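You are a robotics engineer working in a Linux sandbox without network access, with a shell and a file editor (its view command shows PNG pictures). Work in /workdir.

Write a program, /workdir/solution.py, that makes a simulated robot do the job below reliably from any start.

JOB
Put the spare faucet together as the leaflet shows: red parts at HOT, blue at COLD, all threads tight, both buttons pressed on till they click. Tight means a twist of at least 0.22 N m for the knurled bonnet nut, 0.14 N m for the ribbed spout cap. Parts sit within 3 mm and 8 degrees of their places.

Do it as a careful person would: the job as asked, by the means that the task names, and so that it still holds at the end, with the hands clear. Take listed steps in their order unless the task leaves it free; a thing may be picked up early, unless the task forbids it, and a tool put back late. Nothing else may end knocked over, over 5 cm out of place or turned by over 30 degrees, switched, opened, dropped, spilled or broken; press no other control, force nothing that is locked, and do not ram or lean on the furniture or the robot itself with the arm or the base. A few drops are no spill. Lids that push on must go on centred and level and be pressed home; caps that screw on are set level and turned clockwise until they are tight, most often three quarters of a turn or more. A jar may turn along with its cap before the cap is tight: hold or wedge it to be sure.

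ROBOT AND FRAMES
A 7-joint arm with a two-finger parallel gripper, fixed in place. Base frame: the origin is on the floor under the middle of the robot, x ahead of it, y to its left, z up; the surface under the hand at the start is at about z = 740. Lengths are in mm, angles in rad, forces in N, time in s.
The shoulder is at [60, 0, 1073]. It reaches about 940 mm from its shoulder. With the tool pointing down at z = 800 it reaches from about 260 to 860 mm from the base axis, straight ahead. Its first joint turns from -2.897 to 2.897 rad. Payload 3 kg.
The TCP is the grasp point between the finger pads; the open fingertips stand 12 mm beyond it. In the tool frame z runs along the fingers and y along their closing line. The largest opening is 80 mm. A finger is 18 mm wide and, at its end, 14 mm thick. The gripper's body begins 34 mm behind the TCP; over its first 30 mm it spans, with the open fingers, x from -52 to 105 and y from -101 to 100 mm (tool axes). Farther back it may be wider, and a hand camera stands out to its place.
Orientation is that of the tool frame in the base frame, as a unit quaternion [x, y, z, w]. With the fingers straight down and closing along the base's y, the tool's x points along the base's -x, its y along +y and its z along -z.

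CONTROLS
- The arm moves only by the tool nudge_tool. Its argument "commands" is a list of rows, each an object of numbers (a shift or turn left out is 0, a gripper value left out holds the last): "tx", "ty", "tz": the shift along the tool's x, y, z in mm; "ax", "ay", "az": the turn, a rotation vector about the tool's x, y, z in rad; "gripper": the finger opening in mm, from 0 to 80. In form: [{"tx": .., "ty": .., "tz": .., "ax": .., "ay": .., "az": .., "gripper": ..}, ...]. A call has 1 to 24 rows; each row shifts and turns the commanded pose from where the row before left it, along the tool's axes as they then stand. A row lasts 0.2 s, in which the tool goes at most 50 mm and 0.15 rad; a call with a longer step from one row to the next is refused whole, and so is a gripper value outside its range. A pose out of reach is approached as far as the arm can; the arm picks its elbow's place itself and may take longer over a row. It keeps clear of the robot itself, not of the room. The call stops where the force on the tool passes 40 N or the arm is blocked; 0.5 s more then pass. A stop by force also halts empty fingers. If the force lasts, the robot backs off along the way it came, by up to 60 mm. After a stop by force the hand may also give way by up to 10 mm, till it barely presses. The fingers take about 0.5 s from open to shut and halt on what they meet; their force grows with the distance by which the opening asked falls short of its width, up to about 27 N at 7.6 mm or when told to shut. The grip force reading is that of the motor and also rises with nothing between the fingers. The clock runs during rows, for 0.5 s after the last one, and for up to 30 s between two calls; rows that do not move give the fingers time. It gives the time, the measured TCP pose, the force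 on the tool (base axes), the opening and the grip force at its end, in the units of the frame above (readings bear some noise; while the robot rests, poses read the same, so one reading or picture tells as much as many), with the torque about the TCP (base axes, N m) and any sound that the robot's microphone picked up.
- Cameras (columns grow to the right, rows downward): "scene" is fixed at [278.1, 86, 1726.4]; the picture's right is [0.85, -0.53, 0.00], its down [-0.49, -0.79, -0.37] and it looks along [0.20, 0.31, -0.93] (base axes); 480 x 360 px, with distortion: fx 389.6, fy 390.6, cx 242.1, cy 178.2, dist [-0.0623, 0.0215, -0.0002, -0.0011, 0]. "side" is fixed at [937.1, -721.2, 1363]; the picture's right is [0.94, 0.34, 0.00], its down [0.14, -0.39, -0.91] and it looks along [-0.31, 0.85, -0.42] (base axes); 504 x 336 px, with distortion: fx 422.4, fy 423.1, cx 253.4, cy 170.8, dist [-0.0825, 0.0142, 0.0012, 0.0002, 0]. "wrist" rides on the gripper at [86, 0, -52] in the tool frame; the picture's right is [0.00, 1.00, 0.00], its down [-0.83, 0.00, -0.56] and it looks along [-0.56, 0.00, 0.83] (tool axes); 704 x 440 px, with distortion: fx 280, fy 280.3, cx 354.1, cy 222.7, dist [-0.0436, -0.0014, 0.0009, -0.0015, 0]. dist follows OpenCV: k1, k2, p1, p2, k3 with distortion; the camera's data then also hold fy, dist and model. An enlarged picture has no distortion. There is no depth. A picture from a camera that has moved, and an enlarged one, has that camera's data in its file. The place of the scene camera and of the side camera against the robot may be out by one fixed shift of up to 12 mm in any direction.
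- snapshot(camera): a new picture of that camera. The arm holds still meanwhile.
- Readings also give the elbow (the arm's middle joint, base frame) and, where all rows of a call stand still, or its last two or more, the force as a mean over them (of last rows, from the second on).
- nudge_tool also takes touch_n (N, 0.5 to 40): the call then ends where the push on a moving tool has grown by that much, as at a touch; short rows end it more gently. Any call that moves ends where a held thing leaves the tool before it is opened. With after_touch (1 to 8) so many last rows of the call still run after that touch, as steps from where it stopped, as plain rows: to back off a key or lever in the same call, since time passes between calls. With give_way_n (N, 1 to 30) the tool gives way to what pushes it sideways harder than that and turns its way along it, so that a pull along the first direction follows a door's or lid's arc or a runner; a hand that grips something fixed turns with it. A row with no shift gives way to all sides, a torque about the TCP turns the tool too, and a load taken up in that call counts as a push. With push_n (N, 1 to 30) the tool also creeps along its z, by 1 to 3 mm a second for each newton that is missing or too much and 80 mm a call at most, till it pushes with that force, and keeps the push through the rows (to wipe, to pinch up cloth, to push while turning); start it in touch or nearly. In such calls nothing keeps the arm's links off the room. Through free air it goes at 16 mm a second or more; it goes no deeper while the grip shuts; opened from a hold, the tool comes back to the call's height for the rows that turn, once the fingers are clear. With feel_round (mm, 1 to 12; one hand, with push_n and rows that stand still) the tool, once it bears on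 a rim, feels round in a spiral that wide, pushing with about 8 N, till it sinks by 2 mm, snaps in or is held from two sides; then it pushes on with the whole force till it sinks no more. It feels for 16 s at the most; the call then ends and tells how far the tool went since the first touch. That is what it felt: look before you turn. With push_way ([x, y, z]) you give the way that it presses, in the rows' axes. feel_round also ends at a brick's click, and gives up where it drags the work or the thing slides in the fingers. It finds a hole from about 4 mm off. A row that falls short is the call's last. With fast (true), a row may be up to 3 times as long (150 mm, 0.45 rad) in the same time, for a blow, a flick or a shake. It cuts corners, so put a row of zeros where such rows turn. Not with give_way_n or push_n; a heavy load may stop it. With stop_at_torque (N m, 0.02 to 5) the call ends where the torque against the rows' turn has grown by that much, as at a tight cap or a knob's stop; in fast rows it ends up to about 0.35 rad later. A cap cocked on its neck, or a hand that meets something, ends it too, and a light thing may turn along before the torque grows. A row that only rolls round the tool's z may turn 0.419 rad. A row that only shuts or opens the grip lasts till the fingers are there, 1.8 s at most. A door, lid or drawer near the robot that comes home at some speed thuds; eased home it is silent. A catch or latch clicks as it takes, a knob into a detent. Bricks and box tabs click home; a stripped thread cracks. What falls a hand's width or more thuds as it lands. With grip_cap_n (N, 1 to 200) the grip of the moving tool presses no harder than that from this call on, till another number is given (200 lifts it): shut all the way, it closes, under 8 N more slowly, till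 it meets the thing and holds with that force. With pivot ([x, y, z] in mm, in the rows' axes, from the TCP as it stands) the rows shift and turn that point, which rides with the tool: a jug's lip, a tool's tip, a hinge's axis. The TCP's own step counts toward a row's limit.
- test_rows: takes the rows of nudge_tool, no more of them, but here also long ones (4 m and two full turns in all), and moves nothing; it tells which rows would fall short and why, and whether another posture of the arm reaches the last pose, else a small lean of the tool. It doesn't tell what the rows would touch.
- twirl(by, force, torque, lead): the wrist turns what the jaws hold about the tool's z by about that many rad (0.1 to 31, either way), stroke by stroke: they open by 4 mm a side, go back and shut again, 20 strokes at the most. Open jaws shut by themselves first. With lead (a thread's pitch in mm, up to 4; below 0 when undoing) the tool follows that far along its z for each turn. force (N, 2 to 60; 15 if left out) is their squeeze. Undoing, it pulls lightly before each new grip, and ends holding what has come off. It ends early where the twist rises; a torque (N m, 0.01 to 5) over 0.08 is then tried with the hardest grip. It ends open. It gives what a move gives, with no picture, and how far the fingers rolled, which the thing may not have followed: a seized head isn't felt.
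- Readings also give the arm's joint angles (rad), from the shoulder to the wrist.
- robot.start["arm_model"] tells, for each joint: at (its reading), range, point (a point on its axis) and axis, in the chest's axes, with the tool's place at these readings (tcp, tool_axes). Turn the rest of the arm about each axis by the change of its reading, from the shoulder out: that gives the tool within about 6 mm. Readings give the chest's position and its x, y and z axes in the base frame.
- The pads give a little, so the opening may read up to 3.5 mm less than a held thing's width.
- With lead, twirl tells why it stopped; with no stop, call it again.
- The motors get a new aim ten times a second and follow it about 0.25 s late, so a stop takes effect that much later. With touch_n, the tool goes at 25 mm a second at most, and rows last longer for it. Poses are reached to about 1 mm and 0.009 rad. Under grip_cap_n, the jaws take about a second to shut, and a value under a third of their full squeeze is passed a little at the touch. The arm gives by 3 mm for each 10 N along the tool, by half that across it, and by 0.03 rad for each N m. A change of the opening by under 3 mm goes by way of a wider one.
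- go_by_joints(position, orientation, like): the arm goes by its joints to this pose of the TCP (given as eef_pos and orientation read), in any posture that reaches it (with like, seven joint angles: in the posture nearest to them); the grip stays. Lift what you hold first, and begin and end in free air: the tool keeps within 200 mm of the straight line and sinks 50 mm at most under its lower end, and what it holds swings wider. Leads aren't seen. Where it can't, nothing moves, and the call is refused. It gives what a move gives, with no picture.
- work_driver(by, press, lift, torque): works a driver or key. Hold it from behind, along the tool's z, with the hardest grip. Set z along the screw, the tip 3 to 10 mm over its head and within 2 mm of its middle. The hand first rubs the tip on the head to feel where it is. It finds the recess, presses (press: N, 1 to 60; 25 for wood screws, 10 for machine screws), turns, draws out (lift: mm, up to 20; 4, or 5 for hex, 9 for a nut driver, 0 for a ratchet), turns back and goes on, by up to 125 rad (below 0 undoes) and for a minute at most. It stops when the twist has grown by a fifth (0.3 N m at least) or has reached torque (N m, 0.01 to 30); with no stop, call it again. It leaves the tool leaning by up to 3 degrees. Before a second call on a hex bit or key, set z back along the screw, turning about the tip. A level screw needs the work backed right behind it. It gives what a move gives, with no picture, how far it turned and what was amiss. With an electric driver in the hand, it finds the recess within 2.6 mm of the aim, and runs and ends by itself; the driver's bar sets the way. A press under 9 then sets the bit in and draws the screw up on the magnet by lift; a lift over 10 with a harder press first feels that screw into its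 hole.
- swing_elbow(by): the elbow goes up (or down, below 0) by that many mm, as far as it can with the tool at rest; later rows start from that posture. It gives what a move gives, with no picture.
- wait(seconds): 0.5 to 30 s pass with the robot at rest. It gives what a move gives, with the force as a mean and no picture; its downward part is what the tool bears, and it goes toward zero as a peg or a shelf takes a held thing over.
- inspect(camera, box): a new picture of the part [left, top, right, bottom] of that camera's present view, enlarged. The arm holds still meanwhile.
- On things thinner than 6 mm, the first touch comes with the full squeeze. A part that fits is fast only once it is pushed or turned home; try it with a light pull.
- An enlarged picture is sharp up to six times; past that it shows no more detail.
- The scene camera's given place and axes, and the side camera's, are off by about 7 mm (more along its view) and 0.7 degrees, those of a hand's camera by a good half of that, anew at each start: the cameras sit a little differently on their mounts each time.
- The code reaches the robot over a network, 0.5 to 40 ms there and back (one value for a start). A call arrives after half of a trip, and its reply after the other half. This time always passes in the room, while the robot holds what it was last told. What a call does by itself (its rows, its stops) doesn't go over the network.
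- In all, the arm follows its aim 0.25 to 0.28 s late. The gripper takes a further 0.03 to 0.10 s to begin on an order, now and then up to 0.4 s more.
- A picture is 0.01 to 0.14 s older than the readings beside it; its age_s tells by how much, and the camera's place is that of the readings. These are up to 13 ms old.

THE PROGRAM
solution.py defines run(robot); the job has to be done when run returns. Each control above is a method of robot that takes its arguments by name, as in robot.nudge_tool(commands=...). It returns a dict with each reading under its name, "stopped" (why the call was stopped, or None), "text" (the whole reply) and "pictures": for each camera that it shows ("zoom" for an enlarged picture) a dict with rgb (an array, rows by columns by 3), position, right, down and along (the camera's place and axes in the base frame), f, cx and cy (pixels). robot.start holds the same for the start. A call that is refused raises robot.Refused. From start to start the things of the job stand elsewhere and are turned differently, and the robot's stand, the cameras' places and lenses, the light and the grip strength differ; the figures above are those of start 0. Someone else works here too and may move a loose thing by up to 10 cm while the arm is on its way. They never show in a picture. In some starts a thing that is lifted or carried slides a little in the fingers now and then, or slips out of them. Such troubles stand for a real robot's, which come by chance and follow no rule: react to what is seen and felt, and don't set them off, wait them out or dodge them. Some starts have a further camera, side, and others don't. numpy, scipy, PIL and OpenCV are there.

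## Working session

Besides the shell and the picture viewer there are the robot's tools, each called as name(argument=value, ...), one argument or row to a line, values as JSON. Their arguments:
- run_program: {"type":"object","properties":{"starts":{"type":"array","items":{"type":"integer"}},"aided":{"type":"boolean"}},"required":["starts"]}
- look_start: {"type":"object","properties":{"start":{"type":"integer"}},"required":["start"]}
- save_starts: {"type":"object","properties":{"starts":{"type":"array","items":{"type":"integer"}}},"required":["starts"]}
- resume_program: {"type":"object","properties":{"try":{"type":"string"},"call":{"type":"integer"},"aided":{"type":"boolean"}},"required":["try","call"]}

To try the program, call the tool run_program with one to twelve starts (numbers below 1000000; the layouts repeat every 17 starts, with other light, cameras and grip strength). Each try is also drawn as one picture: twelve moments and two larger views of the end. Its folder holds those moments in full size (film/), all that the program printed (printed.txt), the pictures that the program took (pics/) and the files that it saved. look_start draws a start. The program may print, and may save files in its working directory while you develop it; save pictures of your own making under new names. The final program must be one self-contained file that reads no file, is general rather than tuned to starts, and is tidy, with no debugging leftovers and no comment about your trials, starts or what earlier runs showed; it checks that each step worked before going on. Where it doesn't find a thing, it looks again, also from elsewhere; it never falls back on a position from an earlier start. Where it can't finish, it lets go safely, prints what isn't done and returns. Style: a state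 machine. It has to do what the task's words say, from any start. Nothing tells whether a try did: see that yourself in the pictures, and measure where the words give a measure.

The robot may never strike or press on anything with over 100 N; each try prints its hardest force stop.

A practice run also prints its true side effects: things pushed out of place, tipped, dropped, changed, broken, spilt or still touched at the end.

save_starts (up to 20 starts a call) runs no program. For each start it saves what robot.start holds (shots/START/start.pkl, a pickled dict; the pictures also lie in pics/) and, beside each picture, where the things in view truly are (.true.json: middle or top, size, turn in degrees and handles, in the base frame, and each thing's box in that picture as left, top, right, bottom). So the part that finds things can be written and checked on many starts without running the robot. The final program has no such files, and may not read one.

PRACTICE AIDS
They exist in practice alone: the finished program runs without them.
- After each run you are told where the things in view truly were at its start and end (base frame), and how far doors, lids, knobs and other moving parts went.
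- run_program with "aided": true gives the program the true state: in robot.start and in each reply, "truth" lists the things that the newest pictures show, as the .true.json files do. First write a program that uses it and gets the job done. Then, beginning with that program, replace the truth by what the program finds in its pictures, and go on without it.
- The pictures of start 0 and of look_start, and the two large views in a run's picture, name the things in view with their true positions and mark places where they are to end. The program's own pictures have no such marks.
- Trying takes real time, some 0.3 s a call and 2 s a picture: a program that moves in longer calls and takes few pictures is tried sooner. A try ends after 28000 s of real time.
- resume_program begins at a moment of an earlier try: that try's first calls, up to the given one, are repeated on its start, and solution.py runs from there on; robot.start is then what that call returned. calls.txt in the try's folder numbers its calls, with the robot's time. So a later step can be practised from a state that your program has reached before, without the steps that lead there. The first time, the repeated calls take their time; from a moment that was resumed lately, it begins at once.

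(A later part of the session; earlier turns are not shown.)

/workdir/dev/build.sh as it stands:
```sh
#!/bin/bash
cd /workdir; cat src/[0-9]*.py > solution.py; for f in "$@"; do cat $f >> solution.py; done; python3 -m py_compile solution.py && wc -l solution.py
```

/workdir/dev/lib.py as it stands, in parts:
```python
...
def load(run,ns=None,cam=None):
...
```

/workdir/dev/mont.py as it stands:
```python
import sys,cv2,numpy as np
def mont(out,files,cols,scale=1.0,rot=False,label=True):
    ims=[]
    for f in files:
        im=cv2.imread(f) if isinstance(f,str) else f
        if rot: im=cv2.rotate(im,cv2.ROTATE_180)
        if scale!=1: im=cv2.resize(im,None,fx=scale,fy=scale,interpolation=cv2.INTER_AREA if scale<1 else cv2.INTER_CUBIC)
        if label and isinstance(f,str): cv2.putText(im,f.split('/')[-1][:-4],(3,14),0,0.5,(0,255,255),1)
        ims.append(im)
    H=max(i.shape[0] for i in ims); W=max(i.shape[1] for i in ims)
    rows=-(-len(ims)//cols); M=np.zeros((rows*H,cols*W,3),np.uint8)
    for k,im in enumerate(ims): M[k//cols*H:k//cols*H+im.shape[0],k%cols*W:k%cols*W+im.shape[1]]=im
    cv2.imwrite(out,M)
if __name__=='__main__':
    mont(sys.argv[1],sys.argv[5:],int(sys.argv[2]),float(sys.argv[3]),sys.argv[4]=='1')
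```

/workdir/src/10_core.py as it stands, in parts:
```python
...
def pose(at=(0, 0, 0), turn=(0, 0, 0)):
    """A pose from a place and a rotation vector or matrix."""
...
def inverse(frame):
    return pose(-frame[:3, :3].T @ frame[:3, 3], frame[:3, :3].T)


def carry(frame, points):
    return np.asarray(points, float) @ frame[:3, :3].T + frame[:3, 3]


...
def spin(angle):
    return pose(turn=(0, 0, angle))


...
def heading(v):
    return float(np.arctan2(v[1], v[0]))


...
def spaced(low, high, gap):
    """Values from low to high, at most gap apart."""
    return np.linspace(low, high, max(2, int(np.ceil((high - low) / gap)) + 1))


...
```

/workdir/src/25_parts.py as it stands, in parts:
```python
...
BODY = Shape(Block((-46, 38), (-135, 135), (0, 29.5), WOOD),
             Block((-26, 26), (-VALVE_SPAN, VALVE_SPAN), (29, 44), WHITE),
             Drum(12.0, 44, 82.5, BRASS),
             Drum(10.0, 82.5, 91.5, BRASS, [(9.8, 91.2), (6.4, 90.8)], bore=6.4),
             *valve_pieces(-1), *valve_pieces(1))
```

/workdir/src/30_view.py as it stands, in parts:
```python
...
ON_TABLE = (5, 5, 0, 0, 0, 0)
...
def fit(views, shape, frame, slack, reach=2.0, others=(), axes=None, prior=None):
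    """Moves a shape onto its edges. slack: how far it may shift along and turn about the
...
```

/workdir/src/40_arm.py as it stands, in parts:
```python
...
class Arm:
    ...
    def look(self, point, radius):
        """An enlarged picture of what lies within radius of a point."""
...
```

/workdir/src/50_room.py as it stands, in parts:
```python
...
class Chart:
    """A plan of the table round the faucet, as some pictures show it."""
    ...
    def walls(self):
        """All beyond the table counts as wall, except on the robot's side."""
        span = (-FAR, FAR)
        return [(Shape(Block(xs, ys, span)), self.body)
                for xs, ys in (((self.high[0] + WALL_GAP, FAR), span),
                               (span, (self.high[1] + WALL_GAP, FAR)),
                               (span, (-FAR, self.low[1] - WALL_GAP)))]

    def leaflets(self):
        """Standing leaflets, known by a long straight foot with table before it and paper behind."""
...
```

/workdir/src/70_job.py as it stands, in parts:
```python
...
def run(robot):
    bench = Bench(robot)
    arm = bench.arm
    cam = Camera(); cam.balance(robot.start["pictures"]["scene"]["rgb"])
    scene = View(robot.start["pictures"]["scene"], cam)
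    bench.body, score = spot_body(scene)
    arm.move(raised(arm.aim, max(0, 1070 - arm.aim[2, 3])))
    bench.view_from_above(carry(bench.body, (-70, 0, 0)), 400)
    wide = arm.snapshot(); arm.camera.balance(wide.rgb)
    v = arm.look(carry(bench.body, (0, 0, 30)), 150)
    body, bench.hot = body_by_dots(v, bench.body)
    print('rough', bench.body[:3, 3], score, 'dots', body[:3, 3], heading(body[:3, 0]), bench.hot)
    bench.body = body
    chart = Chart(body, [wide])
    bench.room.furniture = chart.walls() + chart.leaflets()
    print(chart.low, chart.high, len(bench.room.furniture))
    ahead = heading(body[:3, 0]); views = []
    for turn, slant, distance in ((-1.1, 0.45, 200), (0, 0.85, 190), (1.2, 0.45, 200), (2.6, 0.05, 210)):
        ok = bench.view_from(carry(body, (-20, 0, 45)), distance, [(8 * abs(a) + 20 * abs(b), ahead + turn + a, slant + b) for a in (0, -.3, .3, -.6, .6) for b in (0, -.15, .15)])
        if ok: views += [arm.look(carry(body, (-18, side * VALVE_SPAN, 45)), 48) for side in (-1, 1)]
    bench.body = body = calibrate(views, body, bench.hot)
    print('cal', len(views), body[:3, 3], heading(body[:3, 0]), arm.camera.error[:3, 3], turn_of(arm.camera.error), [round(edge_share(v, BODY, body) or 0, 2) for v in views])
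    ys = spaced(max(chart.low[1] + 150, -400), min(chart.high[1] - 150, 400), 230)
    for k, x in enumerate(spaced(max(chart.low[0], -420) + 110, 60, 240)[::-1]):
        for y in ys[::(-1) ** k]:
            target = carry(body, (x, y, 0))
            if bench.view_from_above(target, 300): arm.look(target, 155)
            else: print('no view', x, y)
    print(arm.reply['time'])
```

View /workdir/view/a.png

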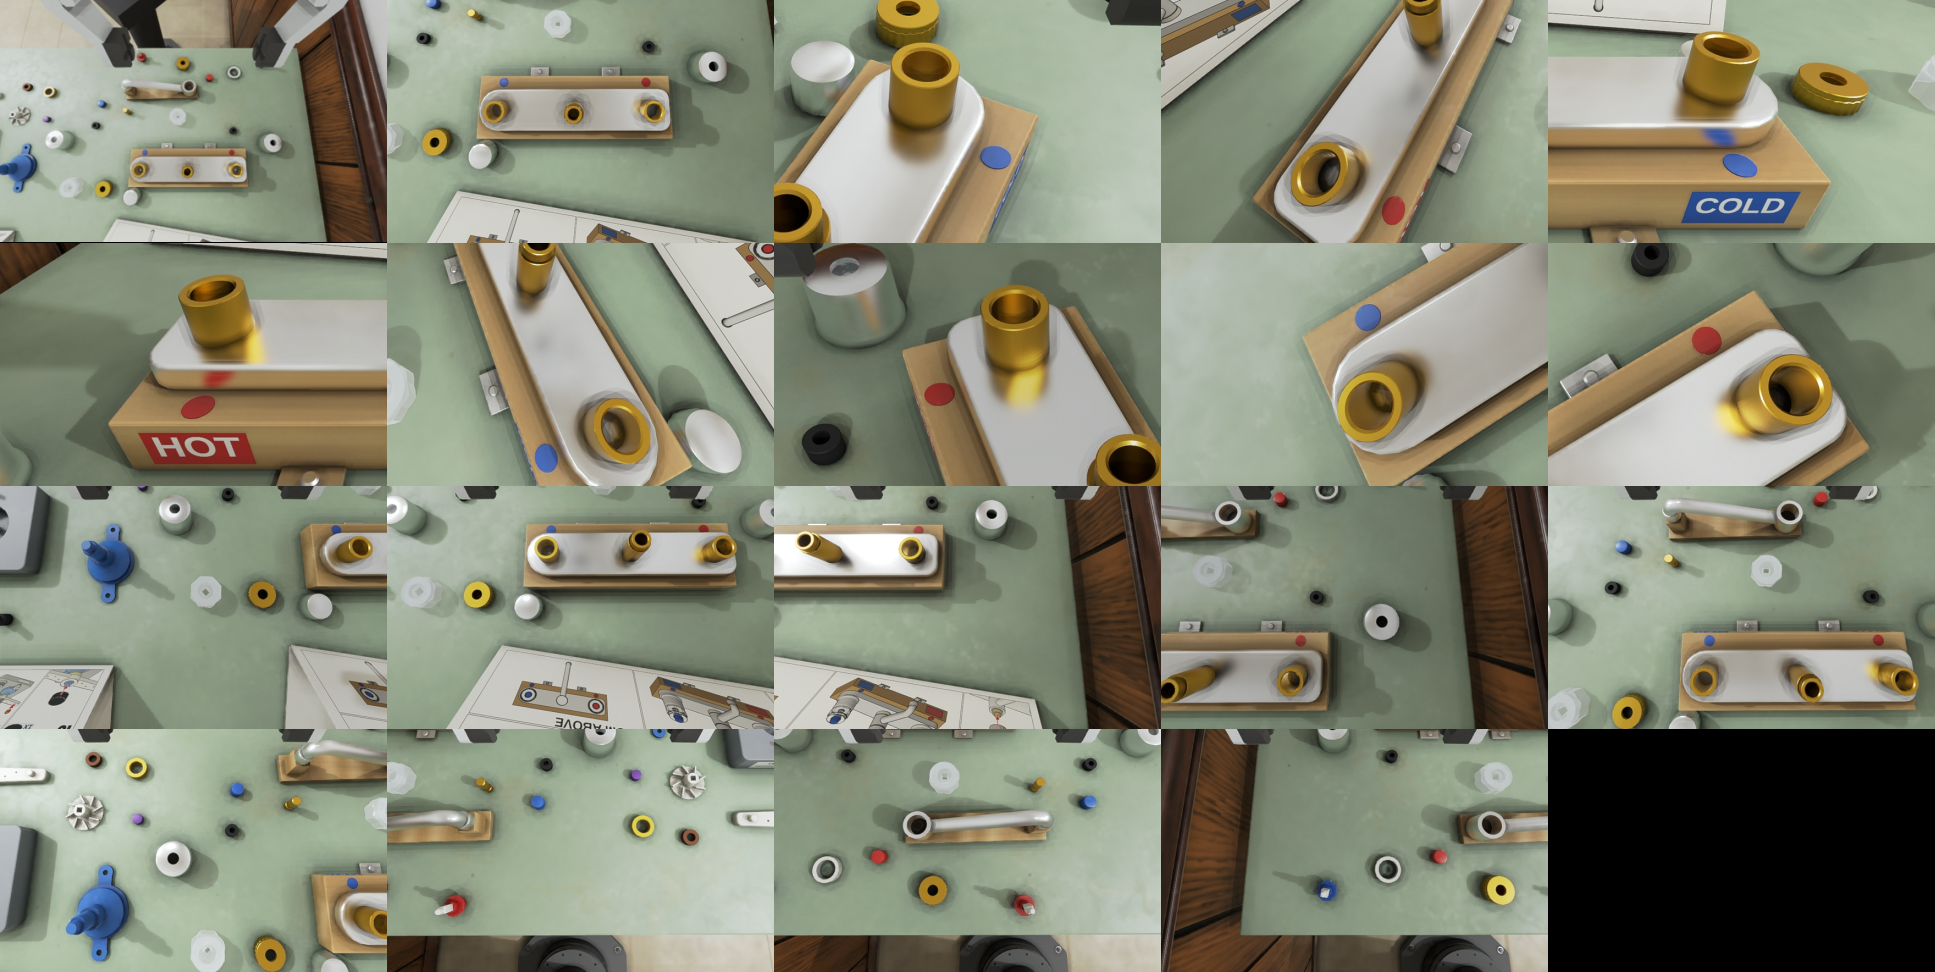

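```bash
cd /workdir && python3 - <<'EOF'
s=open('src/70_job.py').read()
a=s.index("    ahead = heading(body[:3, 0]); views = []"); b=s.index("    ys = spaced(max(chart.low[1]"); c=s.index("    print(arm.reply['time'])")
s=s[:a]+"    seen=[wide]\n"+s[b:c].replace("arm.look(target, 155)","seen.append(arm.look(target, 155))")+"""    chart = Chart(body, seen)
    bench.room.furniture = chart.walls() + chart.leaflets()
    print(chart.low, chart.high, len(bench.room.furniture))
"""+s[a:b]+"    arm.look(carry(body, (0, 0, 60)), 48)\n"
open('src/70_job.py','w').write(s)
EOF
dev/build.sh dev/wrap.py
```

```text
1080 solution.py
```

run_program(
  starts=[2,3,4,5,8,9,10,11,12,13,14,15],
)

```text
start 2: the program ran to its end; ended at 21 s after 19 calls; force stops 0; side effects: none; picture: runs/013_start2/film.png
truly, at the start (base frame, mm): rubber seat middle [286.0, 323.0, 745.0], turned 61.0 degrees; red cartridge middle [480.0, 3.0, 763.0], turned -1.0 degrees; chrome bell middle [730.0, 579.0, 757.0], turned 117.0 degrees; acrylic knob middle [484.0, 580.0, 751.0], turned 58.0 degrees; rubber seat middle [684.0, 208.0, 745.0], turned 107.0 degrees; blue cartridge middle [673.0, 409.0, 763.0], turned 20.0 degrees; chrome bell middle [527.0, 61.0, 757.0], turned -74.0 degrees; acrylic knob middle [327.0, 16.0, 751.0], turned 28.0 degrees; brass diverter middle [293.0, 251.0, 755.0], turned -15.0 degrees; nylon ring middle [315.0, 549.0, 744.0], turned -67.0 degrees; swing spout middle [344.0, 481.0, 761.0], turned -98.0 degrees; knurled bonnet nut middle [291.0, 198.0, 747.0], turned 70.0 degrees; red button middle [652.0, 549.0, 747.0], turned -77.0 degrees; knurled bonnet nut middle [434.0, 223.0, 747.0], turned -139.0 degrees; blue button middle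 [463.0, 113.0, 747.0], turned 172.0 degrees; ribbed spout cap middle [378.0, 154.0, 751.0], turned 175.0 degrees
truly, at the end (base frame, mm): rubber seat middle [286.0, 323.0, 745.0], turned 61.0 degrees; red cartridge middle [480.0, 3.0, 763.0], turned -1.0 degrees; chrome bell middle [730.0, 579.0, 757.0], turned 117.0 degrees; acrylic knob middle [484.0, 580.0, 751.0], turned 58.0 degrees; rubber seat middle [684.0, 208.0, 745.0], turned 107.0 degrees; blue cartridge middle [673.0, 409.0, 763.0], turned 20.0 degrees; chrome bell middle [527.0, 61.0, 757.0], turned -74.0 degrees; acrylic knob middle [327.0, 16.0, 751.0], turned 28.0 degrees; brass diverter middle [293.0, 251.0, 755.0], turned -15.0 degrees; nylon ring middle [315.0, 549.0, 744.0], turned -67.0 degrees; swing spout middle [344.0, 481.0, 761.0], turned -98.0 degrees; knurled bonnet nut middle [291.0, 198.0, 747.0], turned 70.0 degrees; red button middle [652.0, 549.0, 747.0], turned -77.0 degrees; knurled bonnet nut middle [434.0, 223.0, 747.0], turned -139.0 degrees; blue button middle [463.0, 113.0, 747.0], turned 172.0 degrees; ribbed spout cap middle [378.0, 154.0, 751.0], turned 175.0 degrees
rough [550. 285. 740.] 0.6125413775444031 dots [558.04 304.09 740.  ] -0.0006135316768363097 1
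[-297. -564.] [216. 315.] 5

       ~~~~~~~~~~~~~~~~~~~~~^^^^^^^^^^^^^
  File "solution.py", line 1013, in view_from_above
    return self.view_from(target, distance, [(15 * slant + 4 * abs(np.sin(turn)), ahead + turn, slant)
           ~~~~~~~~~~~~~~^^^^^^^^^^^^^^^^^^^^^^^^^^^^^^^^^^^^^^^^^^^^^^^^^^^^^^^^^^^^^^^^^^^^^^^^^^^^^
                                             for turn in np.arange(8) * np.pi / 4
                                             ^^^^^^^^^^^^^^^^^^^^^^^^^^^^^^^^^^^^
                                             for slant in (0.05, 0.2, 0.35, 0.5, 0.7)])
                                             ^^^^^^^^^^^^^^^^^^^^^^^^^^^^^^^^^^^^^^^^^^
  File "solution.py", line 1008, in view_from
    self.travel(tool, gap=80)
    ~~~~~~~~~~~^^^^^^^^^^^^^^
  File "solution.py", line 996, in travel
    raise Trouble("there is no clear way for the hand")
<run_path>.Trouble: there is no clear way for the hand

real 19s cpu 2s pics 9

start 3: the program ran to its end; ended at 44 s after 35 calls; force stops 0; side effects: none; picture: runs/013_start3/film.png
truly, at the start (base frame, mm): rubber seat middle [573.0, -27.0, 745.0], turned -180.0 degrees; red cartridge middle [297.0, -313.0, 763.0], turned 169.0 degrees; chrome bell middle [690.0, -213.0, 757.0], turned 34.0 degrees; acrylic knob middle [777.0, -123.0, 751.0], turned 65.0 degrees; rubber seat middle [315.0, -401.0, 745.0], turned -48.0 degrees; blue cartridge middle [596.0, 130.0, 763.0], turned 172.0 degrees; chrome bell middle [488.0, -417.0, 757.0], turned 114.0 degrees; acrylic knob middle [351.0, -212.0, 751.0], turned 34.0 degrees; brass diverter middle [751.0, -17.0, 755.0], turned -139.0 degrees; nylon ring middle [484.0, -164.0, 744.0], turned 18.0 degrees; swing spout middle [458.0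, 28.0, 761.0], turned 111.0 degrees; knurled bonnet nut middle [330.0, -93.0, 747.0], turned -105.0 degrees; red button middle [715.0, -48.0, 747.0], turned 42.0 degrees; knurled bonnet nut middle [508.0, -77.0, 747.0], turned -133.0 degrees; blue button middle [433.0, -246.0, 747.0], turned -45.0 degrees; ribbed spout cap middle [617.0, -70.0, 751.0], turned -29.0 degrees
truly, at the end (base frame, mm): rubber seat middle [573.0, -27.0, 745.0], turned -180.0 degrees; red cartridge middle [297.0, -313.0, 763.0], turned 169.0 degrees; chrome bell middle [690.0, -213.0, 757.0], turned 34.0 degrees; acrylic knob middle [777.0, -123.0, 751.0], turned 65.0 degrees; rubber seat middle [315.0, -401.0, 745.0], turned -48.0 degrees; blue cartridge middle [596.0, 130.0, 763.0], turned 172.0 degrees; chrome bell middle [488.0, -417.0, 757.0], turned 114.0 degrees; acrylic knob middle [351.0, -212.0, 751.0], turned 34.0 degrees; brass diverter middle [751.0, -17.0, 755.0], turned -139.0 degrees; nylon ring middle [484.0, -164.0, 744.0], turned 18.0 degrees; swing spout middle [458.0, 28.0, 761.0], turned 111.0 degrees; knurled bonnet nut middle [330.0, -93.0, 747.0], turned -105.0 degrees; red button middle [715.0, -48.0, 747.0], turned 42.0 degrees; knurled bonnet nut middle [508.0, -77.0, 747.0], turned -133.0 degrees; blue button middle [433.0, -246.0, 747.0], turned -45.0 degrees; ribbed spout cap middle [617.0, -70.0, 751.0], turned -29.0 degrees
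rough [ 580. -225.  740.] 0.5180935263633728 dots [ 570.43 -211.54  740.  ] -0.7811249661968729 1
[-273. -546.] [231. 315.] 4
[-318. -675.] [264. 321.] 6
cal 8 [ 576.32 -215.69  740.37] -0.7871021444285579 [ 2.5  5.2 -0.8] [-0.01 -0.    0.01] [0.94, 0.89, 0.92, 0.87, 0.94, 0.97, 0.94, 0.9]
real 44s cpu 4s pics 19

start 4: the program ran to its end; ended at 42 s after 34 calls; force stops 0; side effects: none; picture: runs/013_start4/film.png
truly, at the start (base frame, mm): rubber seat middle [372.0, 33.0, 745.0], turned 28.0 degrees; red cartridge middle [552.0, -222.0, 763.0], turned -31.0 degrees; chrome bell middle [732.0, 72.0, 757.0], turned -52.0 degrees; acrylic knob middle [690.0, 337.0, 751.0], turned 18.0 degrees; rubber seat middle [522.0, 88.0, 745.0], turned -157.0 degrees; blue cartridge middle [388.0, 111.0, 763.0], turned -12.0 degrees; chrome bell middle [711.0, -77.0, 757.0], turned -58.0 degrees; acrylic knob middle [550.0, -75.0, 751.0], turned -43.0 degrees; brass diverter middle [571.0, 102.0, 755.0], turned -86.0 degrees; nylon ring middle [616.0, -147.0, 744.0], turned -48.0 degrees; swing spout middle [499.0, 272.0, 761.0], turned 103.0 degrees; knurled bonnet nut middle [385.0, 363.0, 747.0], turned -23.0 degrees; red button middle [473.0, 346.0, 747.0], turned -132.0 degrees; knurled bonnet nut middle [365.0, -37.0, 747.0], turned -137.0 degrees; blue button middle [411.0, -129.0, 747.0], turned 48.0 degrees; ribbed spout cap middle [546.0, 37.0, 751.0], turned -5.0 degrees
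truly, at the end (base frame, mm): rubber seat middle [372.0, 33.0, 745.0], turned 28.0 degrees; red cartridge middle [552.0, -222.0, 763.0], turned -31.0 degrees; chrome bell middle [732.0, 72.0, 757.0], turned -52.0 degrees; acrylic knob middle [690.0, 337.0, 751.0], turned 18.0 degrees; rubber seat middle [522.0, 88.0, 745.0], turned -157.0 degrees; blue cartridge middle [388.0, 111.0, 763.0], turned -12.0 degrees; chrome bell middle [711.0, -77.0, 757.0], turned -58.0 degrees; acrylic knob middle [550.0, -75.0, 751.0], turned -43.0 degrees; brass diverter middle [571.0, 102.0, 755.0], turned -86.0 degrees; nylon ring middle [616.0, -147.0, 744.0], turned -48.0 degrees; swing spout middle [499.0, 272.0, 761.0], turned 103.0 degrees; knurled bonnet nut middle [385.0, 363.0, 747.0], turned -23.0 degrees; red button middle [473.0, 346.0, 747.0], turned -132.0 degrees; knurled bonnet nut middle [365.0, -37.0, 747.0], turned -137.0 degrees; blue button middle [411.0, -129.0, 747.0], turned 48.0 degrees; ribbed spout cap middle [546.0, 37.0, 751.0], turned -5.0 degrees
rough [665. 105. 740.] 0.4005722999572754 dots [662.31 106.22 740.  ] 0.003444712314424114 1
[-288. -546.] [240. 312.] 4
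[-333. -666.] [264. 315.] 6
cal 8 [660.04 105.3  740.58] 0.004108103165541578 [-0.4  -1.37 -6.19] [-0.  0.  0.] [0.96, 0.94, 0.93, 0.94, 0.92, 0.93, 0.88, 0.93]
real 37s cpu 4s pics 19

start 5: the program ran to its end; ended at 42 s after 35 calls; force stops 0; side effects: none; picture: runs/013_start5/film.png
truly, at the start (base frame, mm): rubber seat middle [453.0, 414.0, 745.0], turned 84.0 degrees; red cartridge middle [319.0, 32.0, 763.0], turned 175.0 degrees; chrome bell middle [630.0, 441.0, 757.0], turned -86.0 degrees; acrylic knob middle [528.0, 261.0, 751.0], turned 130.0 degrees; rubber seat middle [355.0, 237.0, 745.0], turned -26.0 degrees; blue cartridge middle [349.0, 539.0, 763.0], turned 25.0 degrees; chrome bell middle [706.0, -6.0, 757.0], turned -38.0 degrees; acrylic knob middle [557.0, -33.0, 751.0], turned 126.0 degrees; brass diverter middle [550.0, 86.0, 755.0], turned 25.0 degrees; nylon ring middle [706.0, 348.0, 744.0], turned 90.0 degrees; swing spout middle [700.0, 169.0, 761.0], turned -6.0 degrees; knurled bonnet nut middle [487.0, 464.0, 747.0], turned -77.0 degrees; red button middle [375.0, 421.0, 747.0], turned -97.0 degrees; knurled bonnet nut middle [493.0, 129.0, 747.0], turned -43.0 degrees; blue button middle [467.0, 42.0, 747.0], turned -151.0 degrees; ribbed spout cap middle [469.0, 343.0, 751.0], turned 177.0 degrees
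truly, at the end (base frame, mm): rubber seat middle [453.0, 414.0, 745.0], turned 84.0 degrees; red cartridge middle [319.0, 32.0, 763.0], turned 175.0 degrees; chrome bell middle [630.0, 441.0, 757.0], turned -86.0 degrees; acrylic knob middle [528.0, 261.0, 751.0], turned 130.0 degrees; rubber seat middle [355.0, 237.0, 745.0], turned -26.0 degrees; blue cartridge middle [349.0, 539.0, 763.0], turned 25.0 degrees; chrome bell middle [706.0, -6.0, 757.0], turned -38.0 degrees; acrylic knob middle [557.0, -33.0, 751.0], turned 126.0 degrees; brass diverter middle [550.0, 86.0, 755.0], turned 25.0 degrees; nylon ring middle [706.0, 348.0, 744.0], turned 90.0 degrees; swing spout middle [700.0, 169.0, 761.0], turned -6.0 degrees; knurled bonnet nut middle [487.0, 464.0, 747.0], turned -77.0 degrees; red button middle [375.0, 421.0, 747.0], turned -97.0 degrees; knurled bonnet nut middle [493.0, 129.0, 747.0], turned -43.0 degrees; blue button middle [467.0, 42.0, 747.0], turned -151.0 degrees; ribbed spout cap middle [469.0, 343.0, 751.0], turned 177.0 degrees
rough [620. 250. 740.] 0.3738998770713806 dots [608.09 256.41 740.  ] 0.010543954991251603 1
[-282. -546.] [249. 318.] 4
[-327. -666.] [249. 318.] 6
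cal 8 [610.04 255.14 740.68] 0.004567564775672178 [-0.69  2.47  0.16] [-0.    0.    0.01] [0.96, 0.9, 0.89, 0.94, 0.9, 0.96, 0.94, 0.98]
real 42s cpu 4s pics 19

start 8: the program ran to its end; ended at 48 s after 43 calls; force stops 0; side effects: none; picture: runs/013_start8/film.png
truly, at the start (base frame, mm): rubber seat middle [422.0, 410.0, 745.0], turned -90.0 degrees; red cartridge middle [543.0, 41.0, 763.0], turned -104.0 degrees; chrome bell middle [778.0, 234.0, 757.0], turned 174.0 degrees; acrylic knob middle [593.0, 305.0, 751.0], turned 62.0 degrees; rubber seat middle [591.0, 385.0, 745.0], turned -105.0 degrees; blue cartridge middle [798.0, 374.0, 763.0], turned -27.0 degrees; chrome bell middle [608.0, 19.0, 757.0], turned -55.0 degrees; acrylic knob middle [521.0, 98.0, 751.0], turned -101.0 degrees; brass diverter middle [596.0, 244.0, 755.0], turned 49.0 degrees; nylon ring middle [415.0, 473.0, 744.0], turned 37.0 degrees; swing spout middle [432.0, 302.0, 761.0], turned 166.0 degrees; knurled bonnet nut middle [599.0, 456.0, 747.0], turned 82.0 degrees; red button middle [545.0, 405.0, 747.0], turned 8.0 degrees; knurled bonnet nut middle [795.0, 168.0, 747.0], turned -116.0 degrees; blue button middle [421.0, 59.0, 747.0], turned -3.0 degrees; ribbed spout cap middle [797.0, 297.0, 751.0], turned 83.0 degrees
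truly, at the end (base frame, mm): rubber seat middle [422.0, 410.0, 745.0], turned -90.0 degrees; red cartridge middle [543.0, 41.0, 763.0], turned -104.0 degrees; chrome bell middle [778.0, 234.0, 757.0], turned 174.0 degrees; acrylic knob middle [593.0, 305.0, 751.0], turned 62.0 degrees; rubber seat middle [591.0, 385.0, 745.0], turned -105.0 degrees; blue cartridge middle [798.0, 374.0, 763.0], turned -27.0 degrees; chrome bell middle [608.0, 19.0, 757.0], turned -55.0 degrees; acrylic knob middle [521.0, 98.0, 751.0], turned -101.0 degrees; brass diverter middle [596.0, 244.0, 755.0], turned 49.0 degrees; nylon ring middle [415.0, 473.0, 744.0], turned 37.0 degrees; swing spout middle [432.0, 302.0, 761.0], turned 166.0 degrees; knurled bonnet nut middle [599.0, 456.0, 747.0], turned 82.0 degrees; red button middle [545.0, 405.0, 747.0], turned 8.0 degrees; knurled bonnet nut middle [795.0, 168.0, 747.0], turned -116.0 degrees; blue button middle [421.0, 59.0, 747.0], turned -3.0 degrees; ribbed spout cap middle [797.0, 297.0, 751.0], turned 83.0 degrees
rough [705. 250. 740.] 0.44904085993766785 dots [710.86 250.99 740.  ] -0.00017111163178884503 1
[-294. -549.] [240. 315.] 4
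[-333. -681.] [240. 327.] 6
cal 8 [710.05 254.98 740.67] 0.0013661922961548745 [0.7  0.2  0.47] [-0.    0.01 -0.  ] [0.93, 0.92, 0.91, 0.9, 0.92, 0.96, 0.93, 0.93]
real 48s cpu 4s pics 23

start 9: the program ran to its end; ended at 42 s after 35 calls; force stops 0; side effects: none; picture: runs/013_start9/film.png
truly, at the start (base frame, mm): rubber seat middle [371.0, 284.0, 745.0], turned 98.0 degrees; red cartridge middle [523.0, -1.0, 763.0], turned 118.0 degrees; chrome bell middle [529.0, 426.0, 757.0], turned 86.0 degrees; acrylic knob middle [487.0, 333.0, 751.0], turned 116.0 degrees; rubber seat middle [670.0, 123.0, 745.0], turned 44.0 degrees; blue cartridge middle [695.0, 422.0, 763.0], turned 103.0 degrees; chrome bell middle [668.0, -140.0, 757.0], turned 96.0 degrees; acrylic knob middle [714.0, -66.0, 751.0], turned -20.0 degrees; brass diverter middle [522.0, 188.0, 755.0], turned -152.0 degrees; nylon ring middle [351.0, 150.0, 744.0], turned -153.0 degrees; swing spout middle [328.0, 215.0, 762.0], turned -16.0 degrees; knurled bonnet nut middle [705.0, 180.0, 747.0], turned -65.0 degrees; red button middle [345.0, 387.0, 747.0], turned 168.0 degrees; knurled bonnet nut middle [708.0, 38.0, 747.0], turned 93.0 degrees; blue button middle [413.0, -96.0, 747.0], turned -106.0 degrees; ribbed spout cap middle [430.0, -17.0, 751.0], turned 172.0 degrees
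truly, at the end (base frame, mm): rubber seat middle [371.0, 284.0, 745.0], turned 98.0 degrees; red cartridge middle [523.0, -1.0, 763.0], turned 118.0 degrees; chrome bell middle [529.0, 426.0, 757.0], turned 86.0 degrees; acrylic knob middle [487.0, 333.0, 751.0], turned 116.0 degrees; rubber seat middle [670.0, 123.0, 745.0], turned 44.0 degrees; blue cartridge middle [695.0, 422.0, 763.0], turned 103.0 degrees; chrome bell middle [668.0, -140.0, 757.0], turned 96.0 degrees; acrylic knob middle [714.0, -66.0, 751.0], turned -20.0 degrees; brass diverter middle [522.0, 188.0, 755.0], turned -152.0 degrees; nylon ring middle [351.0, 150.0, 744.0], turned -153.0 degrees; swing spout middle [328.0, 215.0, 762.0], turned -16.0 degrees; knurled bonnet nut middle [705.0, 180.0, 747.0], turned -65.0 degrees; red button middle [345.0, 387.0, 747.0], turned 168.0 degrees; knurled bonnet nut middle [708.0, 38.0, 747.0], turned 93.0 degrees; blue button middle [413.0, -96.0, 747.0], turned -106.0 degrees; ribbed spout cap middle [430.0, -17.0, 751.0], turned 172.0 degrees
rough [610. 160. 740.] 0.3840440511703491 dots [607.56 159.18 740.  ] 0.002231744184588491 1
[-288. -546.] [237. 315.] 4
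[-327. -678.] [267. 315.] 6
cal 8 [609.99 155.05 740.01] 0.00034084388668268796 [-2.3   0.5  -1.84] [-0.01 -0.    0.  ] [0.93, 0.92, 0.9, 0.93, 0.9, 0.95, 0.93, 0.96]
real 38s cpu 4s pics 19

start 10: the program ran to its end; ended at 48 s after 43 calls; force stops 0; side effects: none; picture: runs/013_start10/film.png
truly, at the start (base frame, mm): rubber seat middle [453.0, 534.0, 745.0], turned -19.0 degrees; red cartridge middle [407.0, 344.0, 763.0], turned 34.0 degrees; chrome bell middle [234.0, 678.0, 757.0], turned -158.0 degrees; acrylic knob middle [66.0, 372.0, 751.0], turned -69.0 degrees; rubber seat middle [166.0, 291.0, 745.0], turned -49.0 degrees; blue cartridge middle [6.0, 487.0, 763.0], turned -41.0 degrees; chrome bell middle [640.0, 364.0, 757.0], turned -135.0 degrees; acrylic knob middle [207.0, 245.0, 751.0], turned 38.0 degrees; brass diverter middle [363.0, 306.0, 755.0], turned 98.0 degrees; nylon ring middle [548.0, 399.0, 744.0], turned 11.0 degrees; swing spout middle [218.0, 376.0, 761.0], turned 125.0 degrees; knurled bonnet nut middle [138.0, 549.0, 747.0], turned 142.0 degrees; red button middle [190.0, 494.0, 747.0], turned 107.0 degrees; knurled bonnet nut middle [333.0, 202.0, 747.0], turned -85.0 degrees; blue button middle [477.0, 286.0, 747.0], turned 179.0 degrees; ribbed spout cap middle [82.0, 518.0, 751.0], turned 32.0 degrees
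truly, at the end (base frame, mm): rubber seat middle [453.0, 534.0, 745.0], turned -19.0 degrees; red cartridge middle [407.0, 344.0, 763.0], turned 34.0 degrees; chrome bell middle [234.0, 678.0, 757.0], turned -158.0 degrees; acrylic knob middle [66.0, 372.0, 751.0], turned -69.0 degrees; rubber seat middle [166.0, 291.0, 745.0], turned -49.0 degrees; blue cartridge middle [6.0, 487.0, 763.0], turned -41.0 degrees; chrome bell middle [640.0, 364.0, 757.0], turned -135.0 degrees; acrylic knob middle [207.0, 245.0, 751.0], turned 38.0 degrees; brass diverter middle [363.0, 306.0, 755.0], turned 98.0 degrees; nylon ring middle [548.0, 399.0, 744.0], turned 11.0 degrees; swing spout middle [218.0, 376.0, 761.0], turned 125.0 degrees; knurled bonnet nut middle [138.0, 549.0, 747.0], turned 142.0 degrees; red button middle [190.0, 494.0, 747.0], turned 107.0 degrees; knurled bonnet nut middle [333.0, 202.0, 747.0], turned -85.0 degrees; blue button middle [477.0, 286.0, 747.0], turned 179.0 degrees; ribbed spout cap middle [82.0, 518.0, 751.0], turned 32.0 degrees
rough [350. 500. 740.] 0.4424034655094147 dots [356.38 510.32 740.  ] 0.7772310276039529 1
[-303. -549.] [228. 315.] 4
[-330. -684.] [267. 315.] 6
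cal 8 [357.34 505.55 740.94] 0.7871826595472022 [-0.42 -0.07 -5.8 ] [ 0.   -0.01 -0.01] [0.92, 0.83, 0.89, 0.82, 0.9, 0.97, 0.87, 0.95]
real 49s cpu 4s pics 23

start 11: the program ran to its end; ended at 51 s after 43 calls; force stops 0; side effects: none; picture: runs/013_start11/film.png
truly, at the start (base frame, mm): rubber seat middle [71.0, 617.0, 745.0], turned -55.0 degrees; red cartridge middle [243.0, 364.0, 763.0], turned 149.0 degrees; chrome bell middle [313.0, 826.0, 757.0], turned 31.0 degrees; acrylic knob middle [214.0, 780.0, 751.0], turned -176.0 degrees; rubber seat middle [604.0, 381.0, 745.0], turned 26.0 degrees; blue cartridge middle [46.0, 572.0, 763.0], turned 75.0 degrees; chrome bell middle [424.0, 215.0, 757.0], turned -67.0 degrees; acrylic knob middle [525.0, 457.0, 751.0], turned 4.0 degrees; brass diverter middle [427.0, 409.0, 755.0], turned -85.0 degrees; nylon ring middle [171.0, 457.0, 744.0], turned -140.0 degrees; swing spout middle [168.0, 595.0, 754.0], turned -157.0 degrees; knurled bonnet nut middle [451.0, 694.0, 747.0], turned 106.0 degrees; red button middle [98.0, 651.0, 747.0], turned 103.0 degrees; knurled bonnet nut middle [309.0, 408.0, 747.0], turned -93.0 degrees; blue button middle [639.0, 449.0, 747.0], turned 137.0 degrees; ribbed spout cap middle [505.0, 345.0, 751.0], turned 142.0 degrees
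truly, at the end (base frame, mm): rubber seat middle [71.0, 617.0, 745.0], turned -55.0 degrees; red cartridge middle [243.0, 364.0, 763.0], turned 149.0 degrees; chrome bell middle [313.0, 826.0, 757.0], turned 31.0 degrees; acrylic knob middle [214.0, 780.0, 751.0], turned -176.0 degrees; rubber seat middle [604.0, 381.0, 745.0], turned 26.0 degrees; blue cartridge middle [46.0, 572.0, 763.0], turned 75.0 degrees; chrome bell middle [424.0, 215.0, 757.0], turned -67.0 degrees; acrylic knob middle [525.0, 457.0, 751.0], turned 4.0 degrees; brass diverter middle [427.0, 409.0, 755.0], turned -85.0 degrees; nylon ring middle [171.0, 457.0, 744.0], turned -140.0 degrees; swing spout middle [168.0, 595.0, 754.0], turned -157.0 degrees; knurled bonnet nut middle [451.0, 694.0, 747.0], turned 106.0 degrees; red button middle [98.0, 651.0, 747.0], turned 103.0 degrees; knurled bonnet nut middle [309.0, 408.0, 747.0], turned -93.0 degrees; blue button middle [639.0, 449.0, 747.0], turned 137.0 degrees; ribbed spout cap middle [505.0, 345.0, 751.0], turned 142.0 degrees
rough [390. 625. 740.] 0.556083619594574 dots [395.36 611.04 740.  ] 0.7789942100270073 1
[-333. -450.] [165. 318.] 3
[-333. -576.] [216. 318.] 5
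cal 8 [392.74 611.31 740.68] 0.7850128816600633 [-1.51  3.54 -2.29] [ 0.  0. -0.] [0.92, 0.92, 0.93, 0.82, 0.87, 0.92, 0.92, 0.95]
real 52s cpu 4s pics 23

start 12: the program ran to its end; ended at 49 s after 43 calls; force stops 0; side effects: none; picture: runs/013_start12/film.png
truly, at the start (base frame, mm): rubber seat middle [494.0, 453.0, 745.0], turned -9.0 degrees; red cartridge middle [689.0, 114.0, 763.0], turned -163.0 degrees; chrome bell middle [530.0, 251.0, 757.0], turned 144.0 degrees; acrylic knob middle [328.0, 397.0, 751.0], turned 158.0 degrees; rubber seat middle [329.0, 197.0, 748.0], turned -12.0 degrees; blue cartridge middle [427.0, 401.0, 763.0], turned 76.0 degrees; chrome bell middle [515.0, 34.0, 757.0], turned 167.0 degrees; acrylic knob middle [439.0, 113.0, 751.0], turned -29.0 degrees; brass diverter middle [504.0, 486.0, 755.0], turned -73.0 degrees; nylon ring middle [350.0, 495.0, 744.0], turned -164.0 degrees; swing spout middle [391.0, 205.0, 761.0], turned 114.0 degrees; knurled bonnet nut middle [610.0, 457.0, 747.0], turned 87.0 degrees; red button middle [537.0, 446.0, 747.0], turned -49.0 degrees; knurled bonnet nut middle [663.0, -63.0, 747.0], turned -28.0 degrees; blue button middle [579.0, -90.0, 747.0], turned 138.0 degrees; ribbed spout cap middle [492.0, 385.0, 751.0], turned 136.0 degrees
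truly, at the end (base frame, mm): rubber seat middle [494.0, 453.0, 745.0], turned -9.0 degrees; red cartridge middle [689.0, 114.0, 763.0], turned -163.0 degrees; chrome bell middle [530.0, 251.0, 757.0], turned 144.0 degrees; acrylic knob middle [328.0, 397.0, 751.0], turned 158.0 degrees; blue cartridge middle [427.0, 401.0, 763.0], turned 76.0 degrees; chrome bell middle [515.0, 34.0, 757.0], turned 167.0 degrees; acrylic knob middle [439.0, 113.0, 751.0], turned -29.0 degrees; brass diverter middle [504.0, 486.0, 755.0], turned -73.0 degrees; nylon ring middle [350.0, 495.0, 744.0], turned -164.0 degrees; swing spout middle [391.0, 205.0, 761.0], turned 114.0 degrees; knurled bonnet nut middle [610.0, 457.0, 747.0], turned 87.0 degrees; red button middle [537.0, 446.0, 747.0], turned -49.0 degrees; knurled bonnet nut middle [663.0, -63.0, 747.0], turned -28.0 degrees; blue button middle [579.0, -90.0, 747.0], turned 138.0 degrees; ribbed spout cap middle [492.0, 385.0, 751.0], turned 136.0 degrees; wooden spout rest middle [410.0, 254.0, 760.0], turned 0.0 degrees
rough [610. 245. 740.] 0.3920714259147644 dots [609.09 255.78 740.  ] 0.00023435588195952484 1
[-291. -546.] [243. 321.] 4
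[-330. -678.] [243. 321.] 6
cal 8 [610.1  255.01 740.48] -0.0019780738715117763 [2.19 0.2  3.26] [-0.   -0.01  0.  ] [0.99, 0.91, 0.93, 0.93, 0.9, 0.95, 0.9, 0.96]
real 52s cpu 4s pics 23

start 13: the program ran to its end; ended at 45 s after 42 calls; force stops 0; side effects: none; picture: runs/013_start13/film.png
truly, at the start (base frame, mm): rubber seat middle [297.0, -332.0, 745.0], turned 113.0 degrees; red cartridge middle [-25.0, -463.0, 763.0], turned -53.0 degrees; chrome bell middle [432.0, -384.0, 757.0], turned 49.0 degrees; acrylic knob middle [557.0, -372.0, 751.0], turned -56.0 degrees; rubber seat middle [4.0, -806.0, 745.0], turned -134.0 degrees; blue cartridge middle [497.0, -582.0, 763.0], turned 154.0 degrees; chrome bell middle [49.0, -633.0, 757.0], turned 151.0 degrees; acrylic knob middle [-59.0, -584.0, 751.0], turned 178.0 degrees; brass diverter middle [79.0, -472.0, 755.0], turned 104.0 degrees; nylon ring middle [435.0, -529.0, 744.0], turned 110.0 degrees; swing spout middle [-6.0, -349.0, 761.0], turned -128.0 degrees; knurled bonnet nut middle [133.0, -483.0, 747.0], turned 137.0 degrees; red button middle [439.0, -683.0, 747.0], turned 133.0 degrees; knurled bonnet nut middle [176.0, -346.0, 747.0], turned -150.0 degrees; blue button middle [-5.0, -535.0, 747.0], turned 152.0 degrees; ribbed spout cap middle [509.0, -469.0, 751.0], turned -41.0 degrees
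truly, at the end (base frame, mm): rubber seat middle [297.0, -332.0, 745.0], turned 113.0 degrees; red cartridge middle [-25.0, -463.0, 763.0], turned -53.0 degrees; chrome bell middle [432.0, -384.0, 757.0], turned 49.0 degrees; acrylic knob middle [557.0, -372.0, 751.0], turned -56.0 degrees; rubber seat middle [4.0, -806.0, 745.0], turned -134.0 degrees; blue cartridge middle [497.0, -582.0, 763.0], turned 154.0 degrees; chrome bell middle [49.0, -633.0, 757.0], turned 151.0 degrees; acrylic knob middle [-59.0, -584.0, 751.0], turned 178.0 degrees; brass diverter middle [79.0, -472.0, 755.0], turned 104.0 degrees; nylon ring middle [435.0, -529.0, 744.0], turned 110.0 degrees; swing spout middle [-6.0, -349.0, 761.0], turned -128.0 degrees; knurled bonnet nut middle [133.0, -483.0, 747.0], turned 137.0 degrees; red button middle [439.0, -683.0, 747.0], turned 133.0 degrees; knurled bonnet nut middle [176.0, -346.0, 747.0], turned -150.0 degrees; blue button middle [-5.0, -535.0, 747.0], turned 152.0 degrees; ribbed spout cap middle [509.0, -469.0, 751.0], turned -41.0 degrees
rough [ 255. -630.  740.] 0.4715881049633026 dots [ 256.2  -612.61  740.  ] -1.5795465464689924 1
[-330. -462.] [177. 321.] 3
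[-339. -591.] [216. 321.] 5
cal 8 [ 254.85 -610.19  740.79] -1.5701985620779555 [1.14 2.83 2.32] [ 0.    0.   -0.01] [0.96, 0.91, 0.9, 0.88, 0.94, 0.95, 0.94, 0.97]
real 49s cpu 4s pics 23

start 14: the program ran to its end; ended at 50 s after 43 calls; force stops 0; side effects: none; picture: runs/013_start14/film.png
truly, at the start (base frame, mm): rubber seat middle [183.0, 756.0, 745.0], turned 178.0 degrees; red cartridge middle [556.0, 396.0, 763.0], turned 17.0 degrees; chrome bell middle [333.0, 723.0, 757.0], turned -131.0 degrees; acrylic knob middle [281.0, 488.0, 751.0], turned 48.0 degrees; rubber seat middle [166.0, 551.0, 745.0], turned 32.0 degrees; blue cartridge middle [265.0, 553.0, 763.0], turned 105.0 degrees; chrome bell middle [269.0, 350.0, 757.0], turned -116.0 degrees; acrylic knob middle [374.0, 306.0, 751.0], turned 117.0 degrees; brass diverter middle [-55.0, 605.0, 755.0], turned -107.0 degrees; nylon ring middle [147.0, 374.0, 744.0], turned -41.0 degrees; swing spout middle [40.0, 520.0, 761.0], turned -132.0 degrees; knurled bonnet nut middle [5.0, 696.0, 747.0], turned -78.0 degrees; red button middle [113.0, 703.0, 747.0], turned 121.0 degrees; knurled bonnet nut middle [322.0, 230.0, 747.0], turned -46.0 degrees; blue button middle [385.0, 442.0, 747.0], turned 2.0 degrees; ribbed spout cap middle [429.0, 613.0, 751.0], turned 145.0 degrees
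truly, at the end (base frame, mm): rubber seat middle [183.0, 756.0, 745.0], turned 178.0 degrees; red cartridge middle [556.0, 396.0, 763.0], turned 17.0 degrees; chrome bell middle [333.0, 723.0, 757.0], turned -131.0 degrees; acrylic knob middle [281.0, 488.0, 751.0], turned 48.0 degrees; rubber seat middle [166.0, 551.0, 745.0], turned 32.0 degrees; blue cartridge middle [265.0, 553.0, 763.0], turned 105.0 degrees; chrome bell middle [269.0, 350.0, 757.0], turned -116.0 degrees; acrylic knob middle [374.0, 306.0, 751.0], turned 117.0 degrees; brass diverter middle [-55.0, 605.0, 755.0], turned -107.0 degrees; nylon ring middle [147.0, 374.0, 744.0], turned -41.0 degrees; swing spout middle [40.0, 520.0, 761.0], turned -132.0 degrees; knurled bonnet nut middle [5.0, 696.0, 747.0], turned -78.0 degrees; red button middle [113.0, 703.0, 747.0], turned 121.0 degrees; knurled bonnet nut middle [322.0, 230.0, 747.0], turned -46.0 degrees; blue button middle [385.0, 442.0, 747.0], turned 2.0 degrees; ribbed spout cap middle [429.0, 613.0, 751.0], turned 145.0 degrees
rough [320. 605. 740.] 0.47127169370651245 dots [323.15 610.39 740.  ] 0.7837952128455408 1
[-294. -546.] [240. 324.] 4
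[-336. -678.] [240. 324.] 6
cal 8 [321.87 611.52 740.19] 0.7856325426343856 [3.62 0.25 7.27] [ 0. -0. -0.] [0.94, 0.89, 0.93, 0.94, 0.89, 0.95, 0.93, 0.97]
real 42s cpu 4s pics 23

start 15: the program ran to its end; ended at 46 s after 42 calls; force stops 0; side effects: none; picture: runs/013_start15/film.png
truly, at the start (base frame, mm): rubber seat middle [604.0, 425.0, 745.0], turned -109.0 degrees; red cartridge middle [603.0, 60.0, 763.0], turned -122.0 degrees; chrome bell middle [781.0, 355.0, 757.0], turned 72.0 degrees; acrylic knob middle [530.0, 333.0, 751.0], turned 178.0 degrees; rubber seat middle [451.0, 163.0, 745.0], turned 123.0 degrees; blue cartridge middle [639.0, 363.0, 763.0], turned -49.0 degrees; chrome bell middle [790.0, -154.0, 757.0], turned 11.0 degrees; acrylic knob middle [688.0, -35.0, 751.0], turned 70.0 degrees; brass diverter middle [560.0, 19.0, 755.0], turned 151.0 degrees; nylon ring middle [444.0, -157.0, 744.0], turned 135.0 degrees; swing spout middle [490.0, 230.0, 771.0], turned -99.0 degrees; knurled bonnet nut middle [582.0, 147.0, 747.0], turned 129.0 degrees; red button middle [813.0, 424.0, 747.0], turned 46.0 degrees; knurled bonnet nut middle [579.0, -90.0, 747.0], turned -69.0 degrees; blue button middle [461.0, -12.0, 747.0], turned 90.0 degrees; ribbed spout cap middle [795.0, 102.0, 751.0], turned -165.0 degrees
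truly, at the end (base frame, mm): red cartridge middle [603.0, 60.0, 763.0], turned -122.0 degrees; chrome bell middle [781.0, 355.0, 757.0], turned 72.0 degrees; acrylic knob middle [530.0, 333.0, 751.0], turned 178.0 degrees; rubber seat middle [451.0, 163.0, 745.0], turned 123.0 degrees; blue cartridge middle [639.0, 363.0, 763.0], turned -49.0 degrees; chrome bell middle [790.0, -154.0, 757.0], turned 11.0 degrees; acrylic knob middle [688.0, -35.0, 751.0], turned 70.0 degrees; brass diverter middle [560.0, 19.0, 755.0], turned 151.0 degrees; nylon ring middle [444.0, -157.0, 744.0], turned 135.0 degrees; swing spout middle [490.0, 230.0, 771.0], turned -99.0 degrees; knurled bonnet nut middle [582.0, 147.0, 747.0], turned 129.0 degrees; red button middle [813.0, 424.0, 747.0], turned 46.0 degrees; knurled bonnet nut middle [579.0, -90.0, 747.0], turned -69.0 degrees; blue button middle [461.0, -12.0, 747.0], turned 90.0 degrees; ribbed spout cap middle [795.0, 102.0, 751.0], turned -165.0 degrees; wooden spout rest middle [510.0, 154.0, 760.0], turned 0.0 degrees
rough [705. 155. 740.] 0.3731127083301544 dots [713.93 160.31 740.  ] 0.004781348911203852 1
[-300. -549.] [216. 309.] 5
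[-327. -681.] [333. 312.] 5
cal 8 [709.75 155.39 741.72] -0.002330232327252321 [ -2.7   -1.77 -11.  ] [ 0.   -0.01  0.01] [0.94, 0.9, 0.87, 0.84, 0.87, 0.87, 0.83, 0.88]
real 47s cpu 4s pics 23
```

```bash
cd /workdir; ls runs/013_start2 | tr '\n' ' '
```

```text
calls.txt film film.png log.txt pics printed.txt solution.py v001.pkl v002.pkl v003.pkl v004.pkl v005.pkl v006.pkl v007.pkl v008.pkl v009.pkl 
```

```bash
cd /workdir && cat >> dev/lib.py <<'EOF'
import re
def body_of(run):
    t=open(f'/workdir/runs/{run}/printed.txt').read()
    m=re.search(r'cal \d+ \[(.*?)\] (\S+)',t); return pose([float(x) for x in m[1].split()])@spin(float(m[2]))
RUNS={int(r.split('start')[1]):r.split('/')[-1] for r in sorted(glob.glob('/workdir/runs/01[234]_*')) if 'cal ' in open(r+'/printed.txt').read()}
def split(vs):
    return [v for v in vs if v.focal<800 and v.number!=2],[v for v in vs if v.focal>=800 and v.number>2]
EOF
cat > dev/t4.py <<'EOF'
exec(open('/workdir/dev/lib.py').read())
for i in sorted(RUNS):
    vs=load(RUNS[i]); b=body_of(RUNS[i]); sv,cv=split(vs); o=''
    for v in cv:
        f=fit([v],BODY,b,ON_TABLE,1.0); d=(inverse(b)@f)[:2,3]; o+=f' {d[0]:5.2f},{d[1]:5.2f}'
    print(i,len(sv),o)
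EOF
python3 dev/t4.py
```

```text
0 16  -0.01, 0.12 -0.14, 0.10 -0.16,-0.32 -0.06, 0.11  0.02, 0.05
1 16  -0.02, 0.11  0.14,-0.01 -0.05, 0.13  0.04,-0.15  0.00, 0.02
3 12  -0.01, 0.17 -0.05,-0.07  0.16,-0.16  0.05, 0.06 -0.11,-0.13 -0.06,-0.17
4 13  -0.19, 0.15 -0.11,-0.00  0.18,-0.00 -0.20,-0.04  0.33,-0.26
5 12  -0.06, 0.19  0.09, 0.09 -0.04,-0.02  0.08,-0.08 -0.06,-0.01 -0.11, 0.05
6 16   0.00,-0.04 -0.12, 0.02  0.08,-0.10 -0.22,-0.15  0.05,-0.05
7 13   0.02,-0.01  0.01, 0.05 -0.15, 0.00 -0.00,-0.14  0.06, 0.03
8 16  -0.10, 0.12 -0.05, 0.02 -0.14,-0.07  0.02,-0.05 -0.01, 0.01 -0.00, 0.01
9 12  -0.09,-0.05 -0.09, 0.23 -0.16,-0.09  0.05,-0.05  0.05,-0.06 -0.04,-0.05
10 16   0.05, 0.23  0.07,-0.08  0.00, 0.15 -0.01,-0.21  0.05,-0.03 -0.03, 0.10
11 16  -0.05,-0.19 -0.02, 0.09 -0.21, 0.18  0.03,-0.27  0.13,-0.10  0.01, 0.08
12 16  -0.04, 0.14 -0.17,-0.01 -0.03,-0.11  0.04, 0.11 -0.02,-0.04 -0.04,-0.09
13 16   0.01, 0.13  0.07,-0.03 -0.03, 0.05  0.05,-0.19  0.01,-0.02 -0.08, 0.34
14 17  -0.01,-0.08 -0.06, 0.13 -0.13,-0.09  0.02,-0.15 -0.01,-0.03
15 16  -0.01, 0.23  0.14,-0.06  0.09, 0.17  0.22,-0.24 -0.00,-0.18  0.10,-0.60
```

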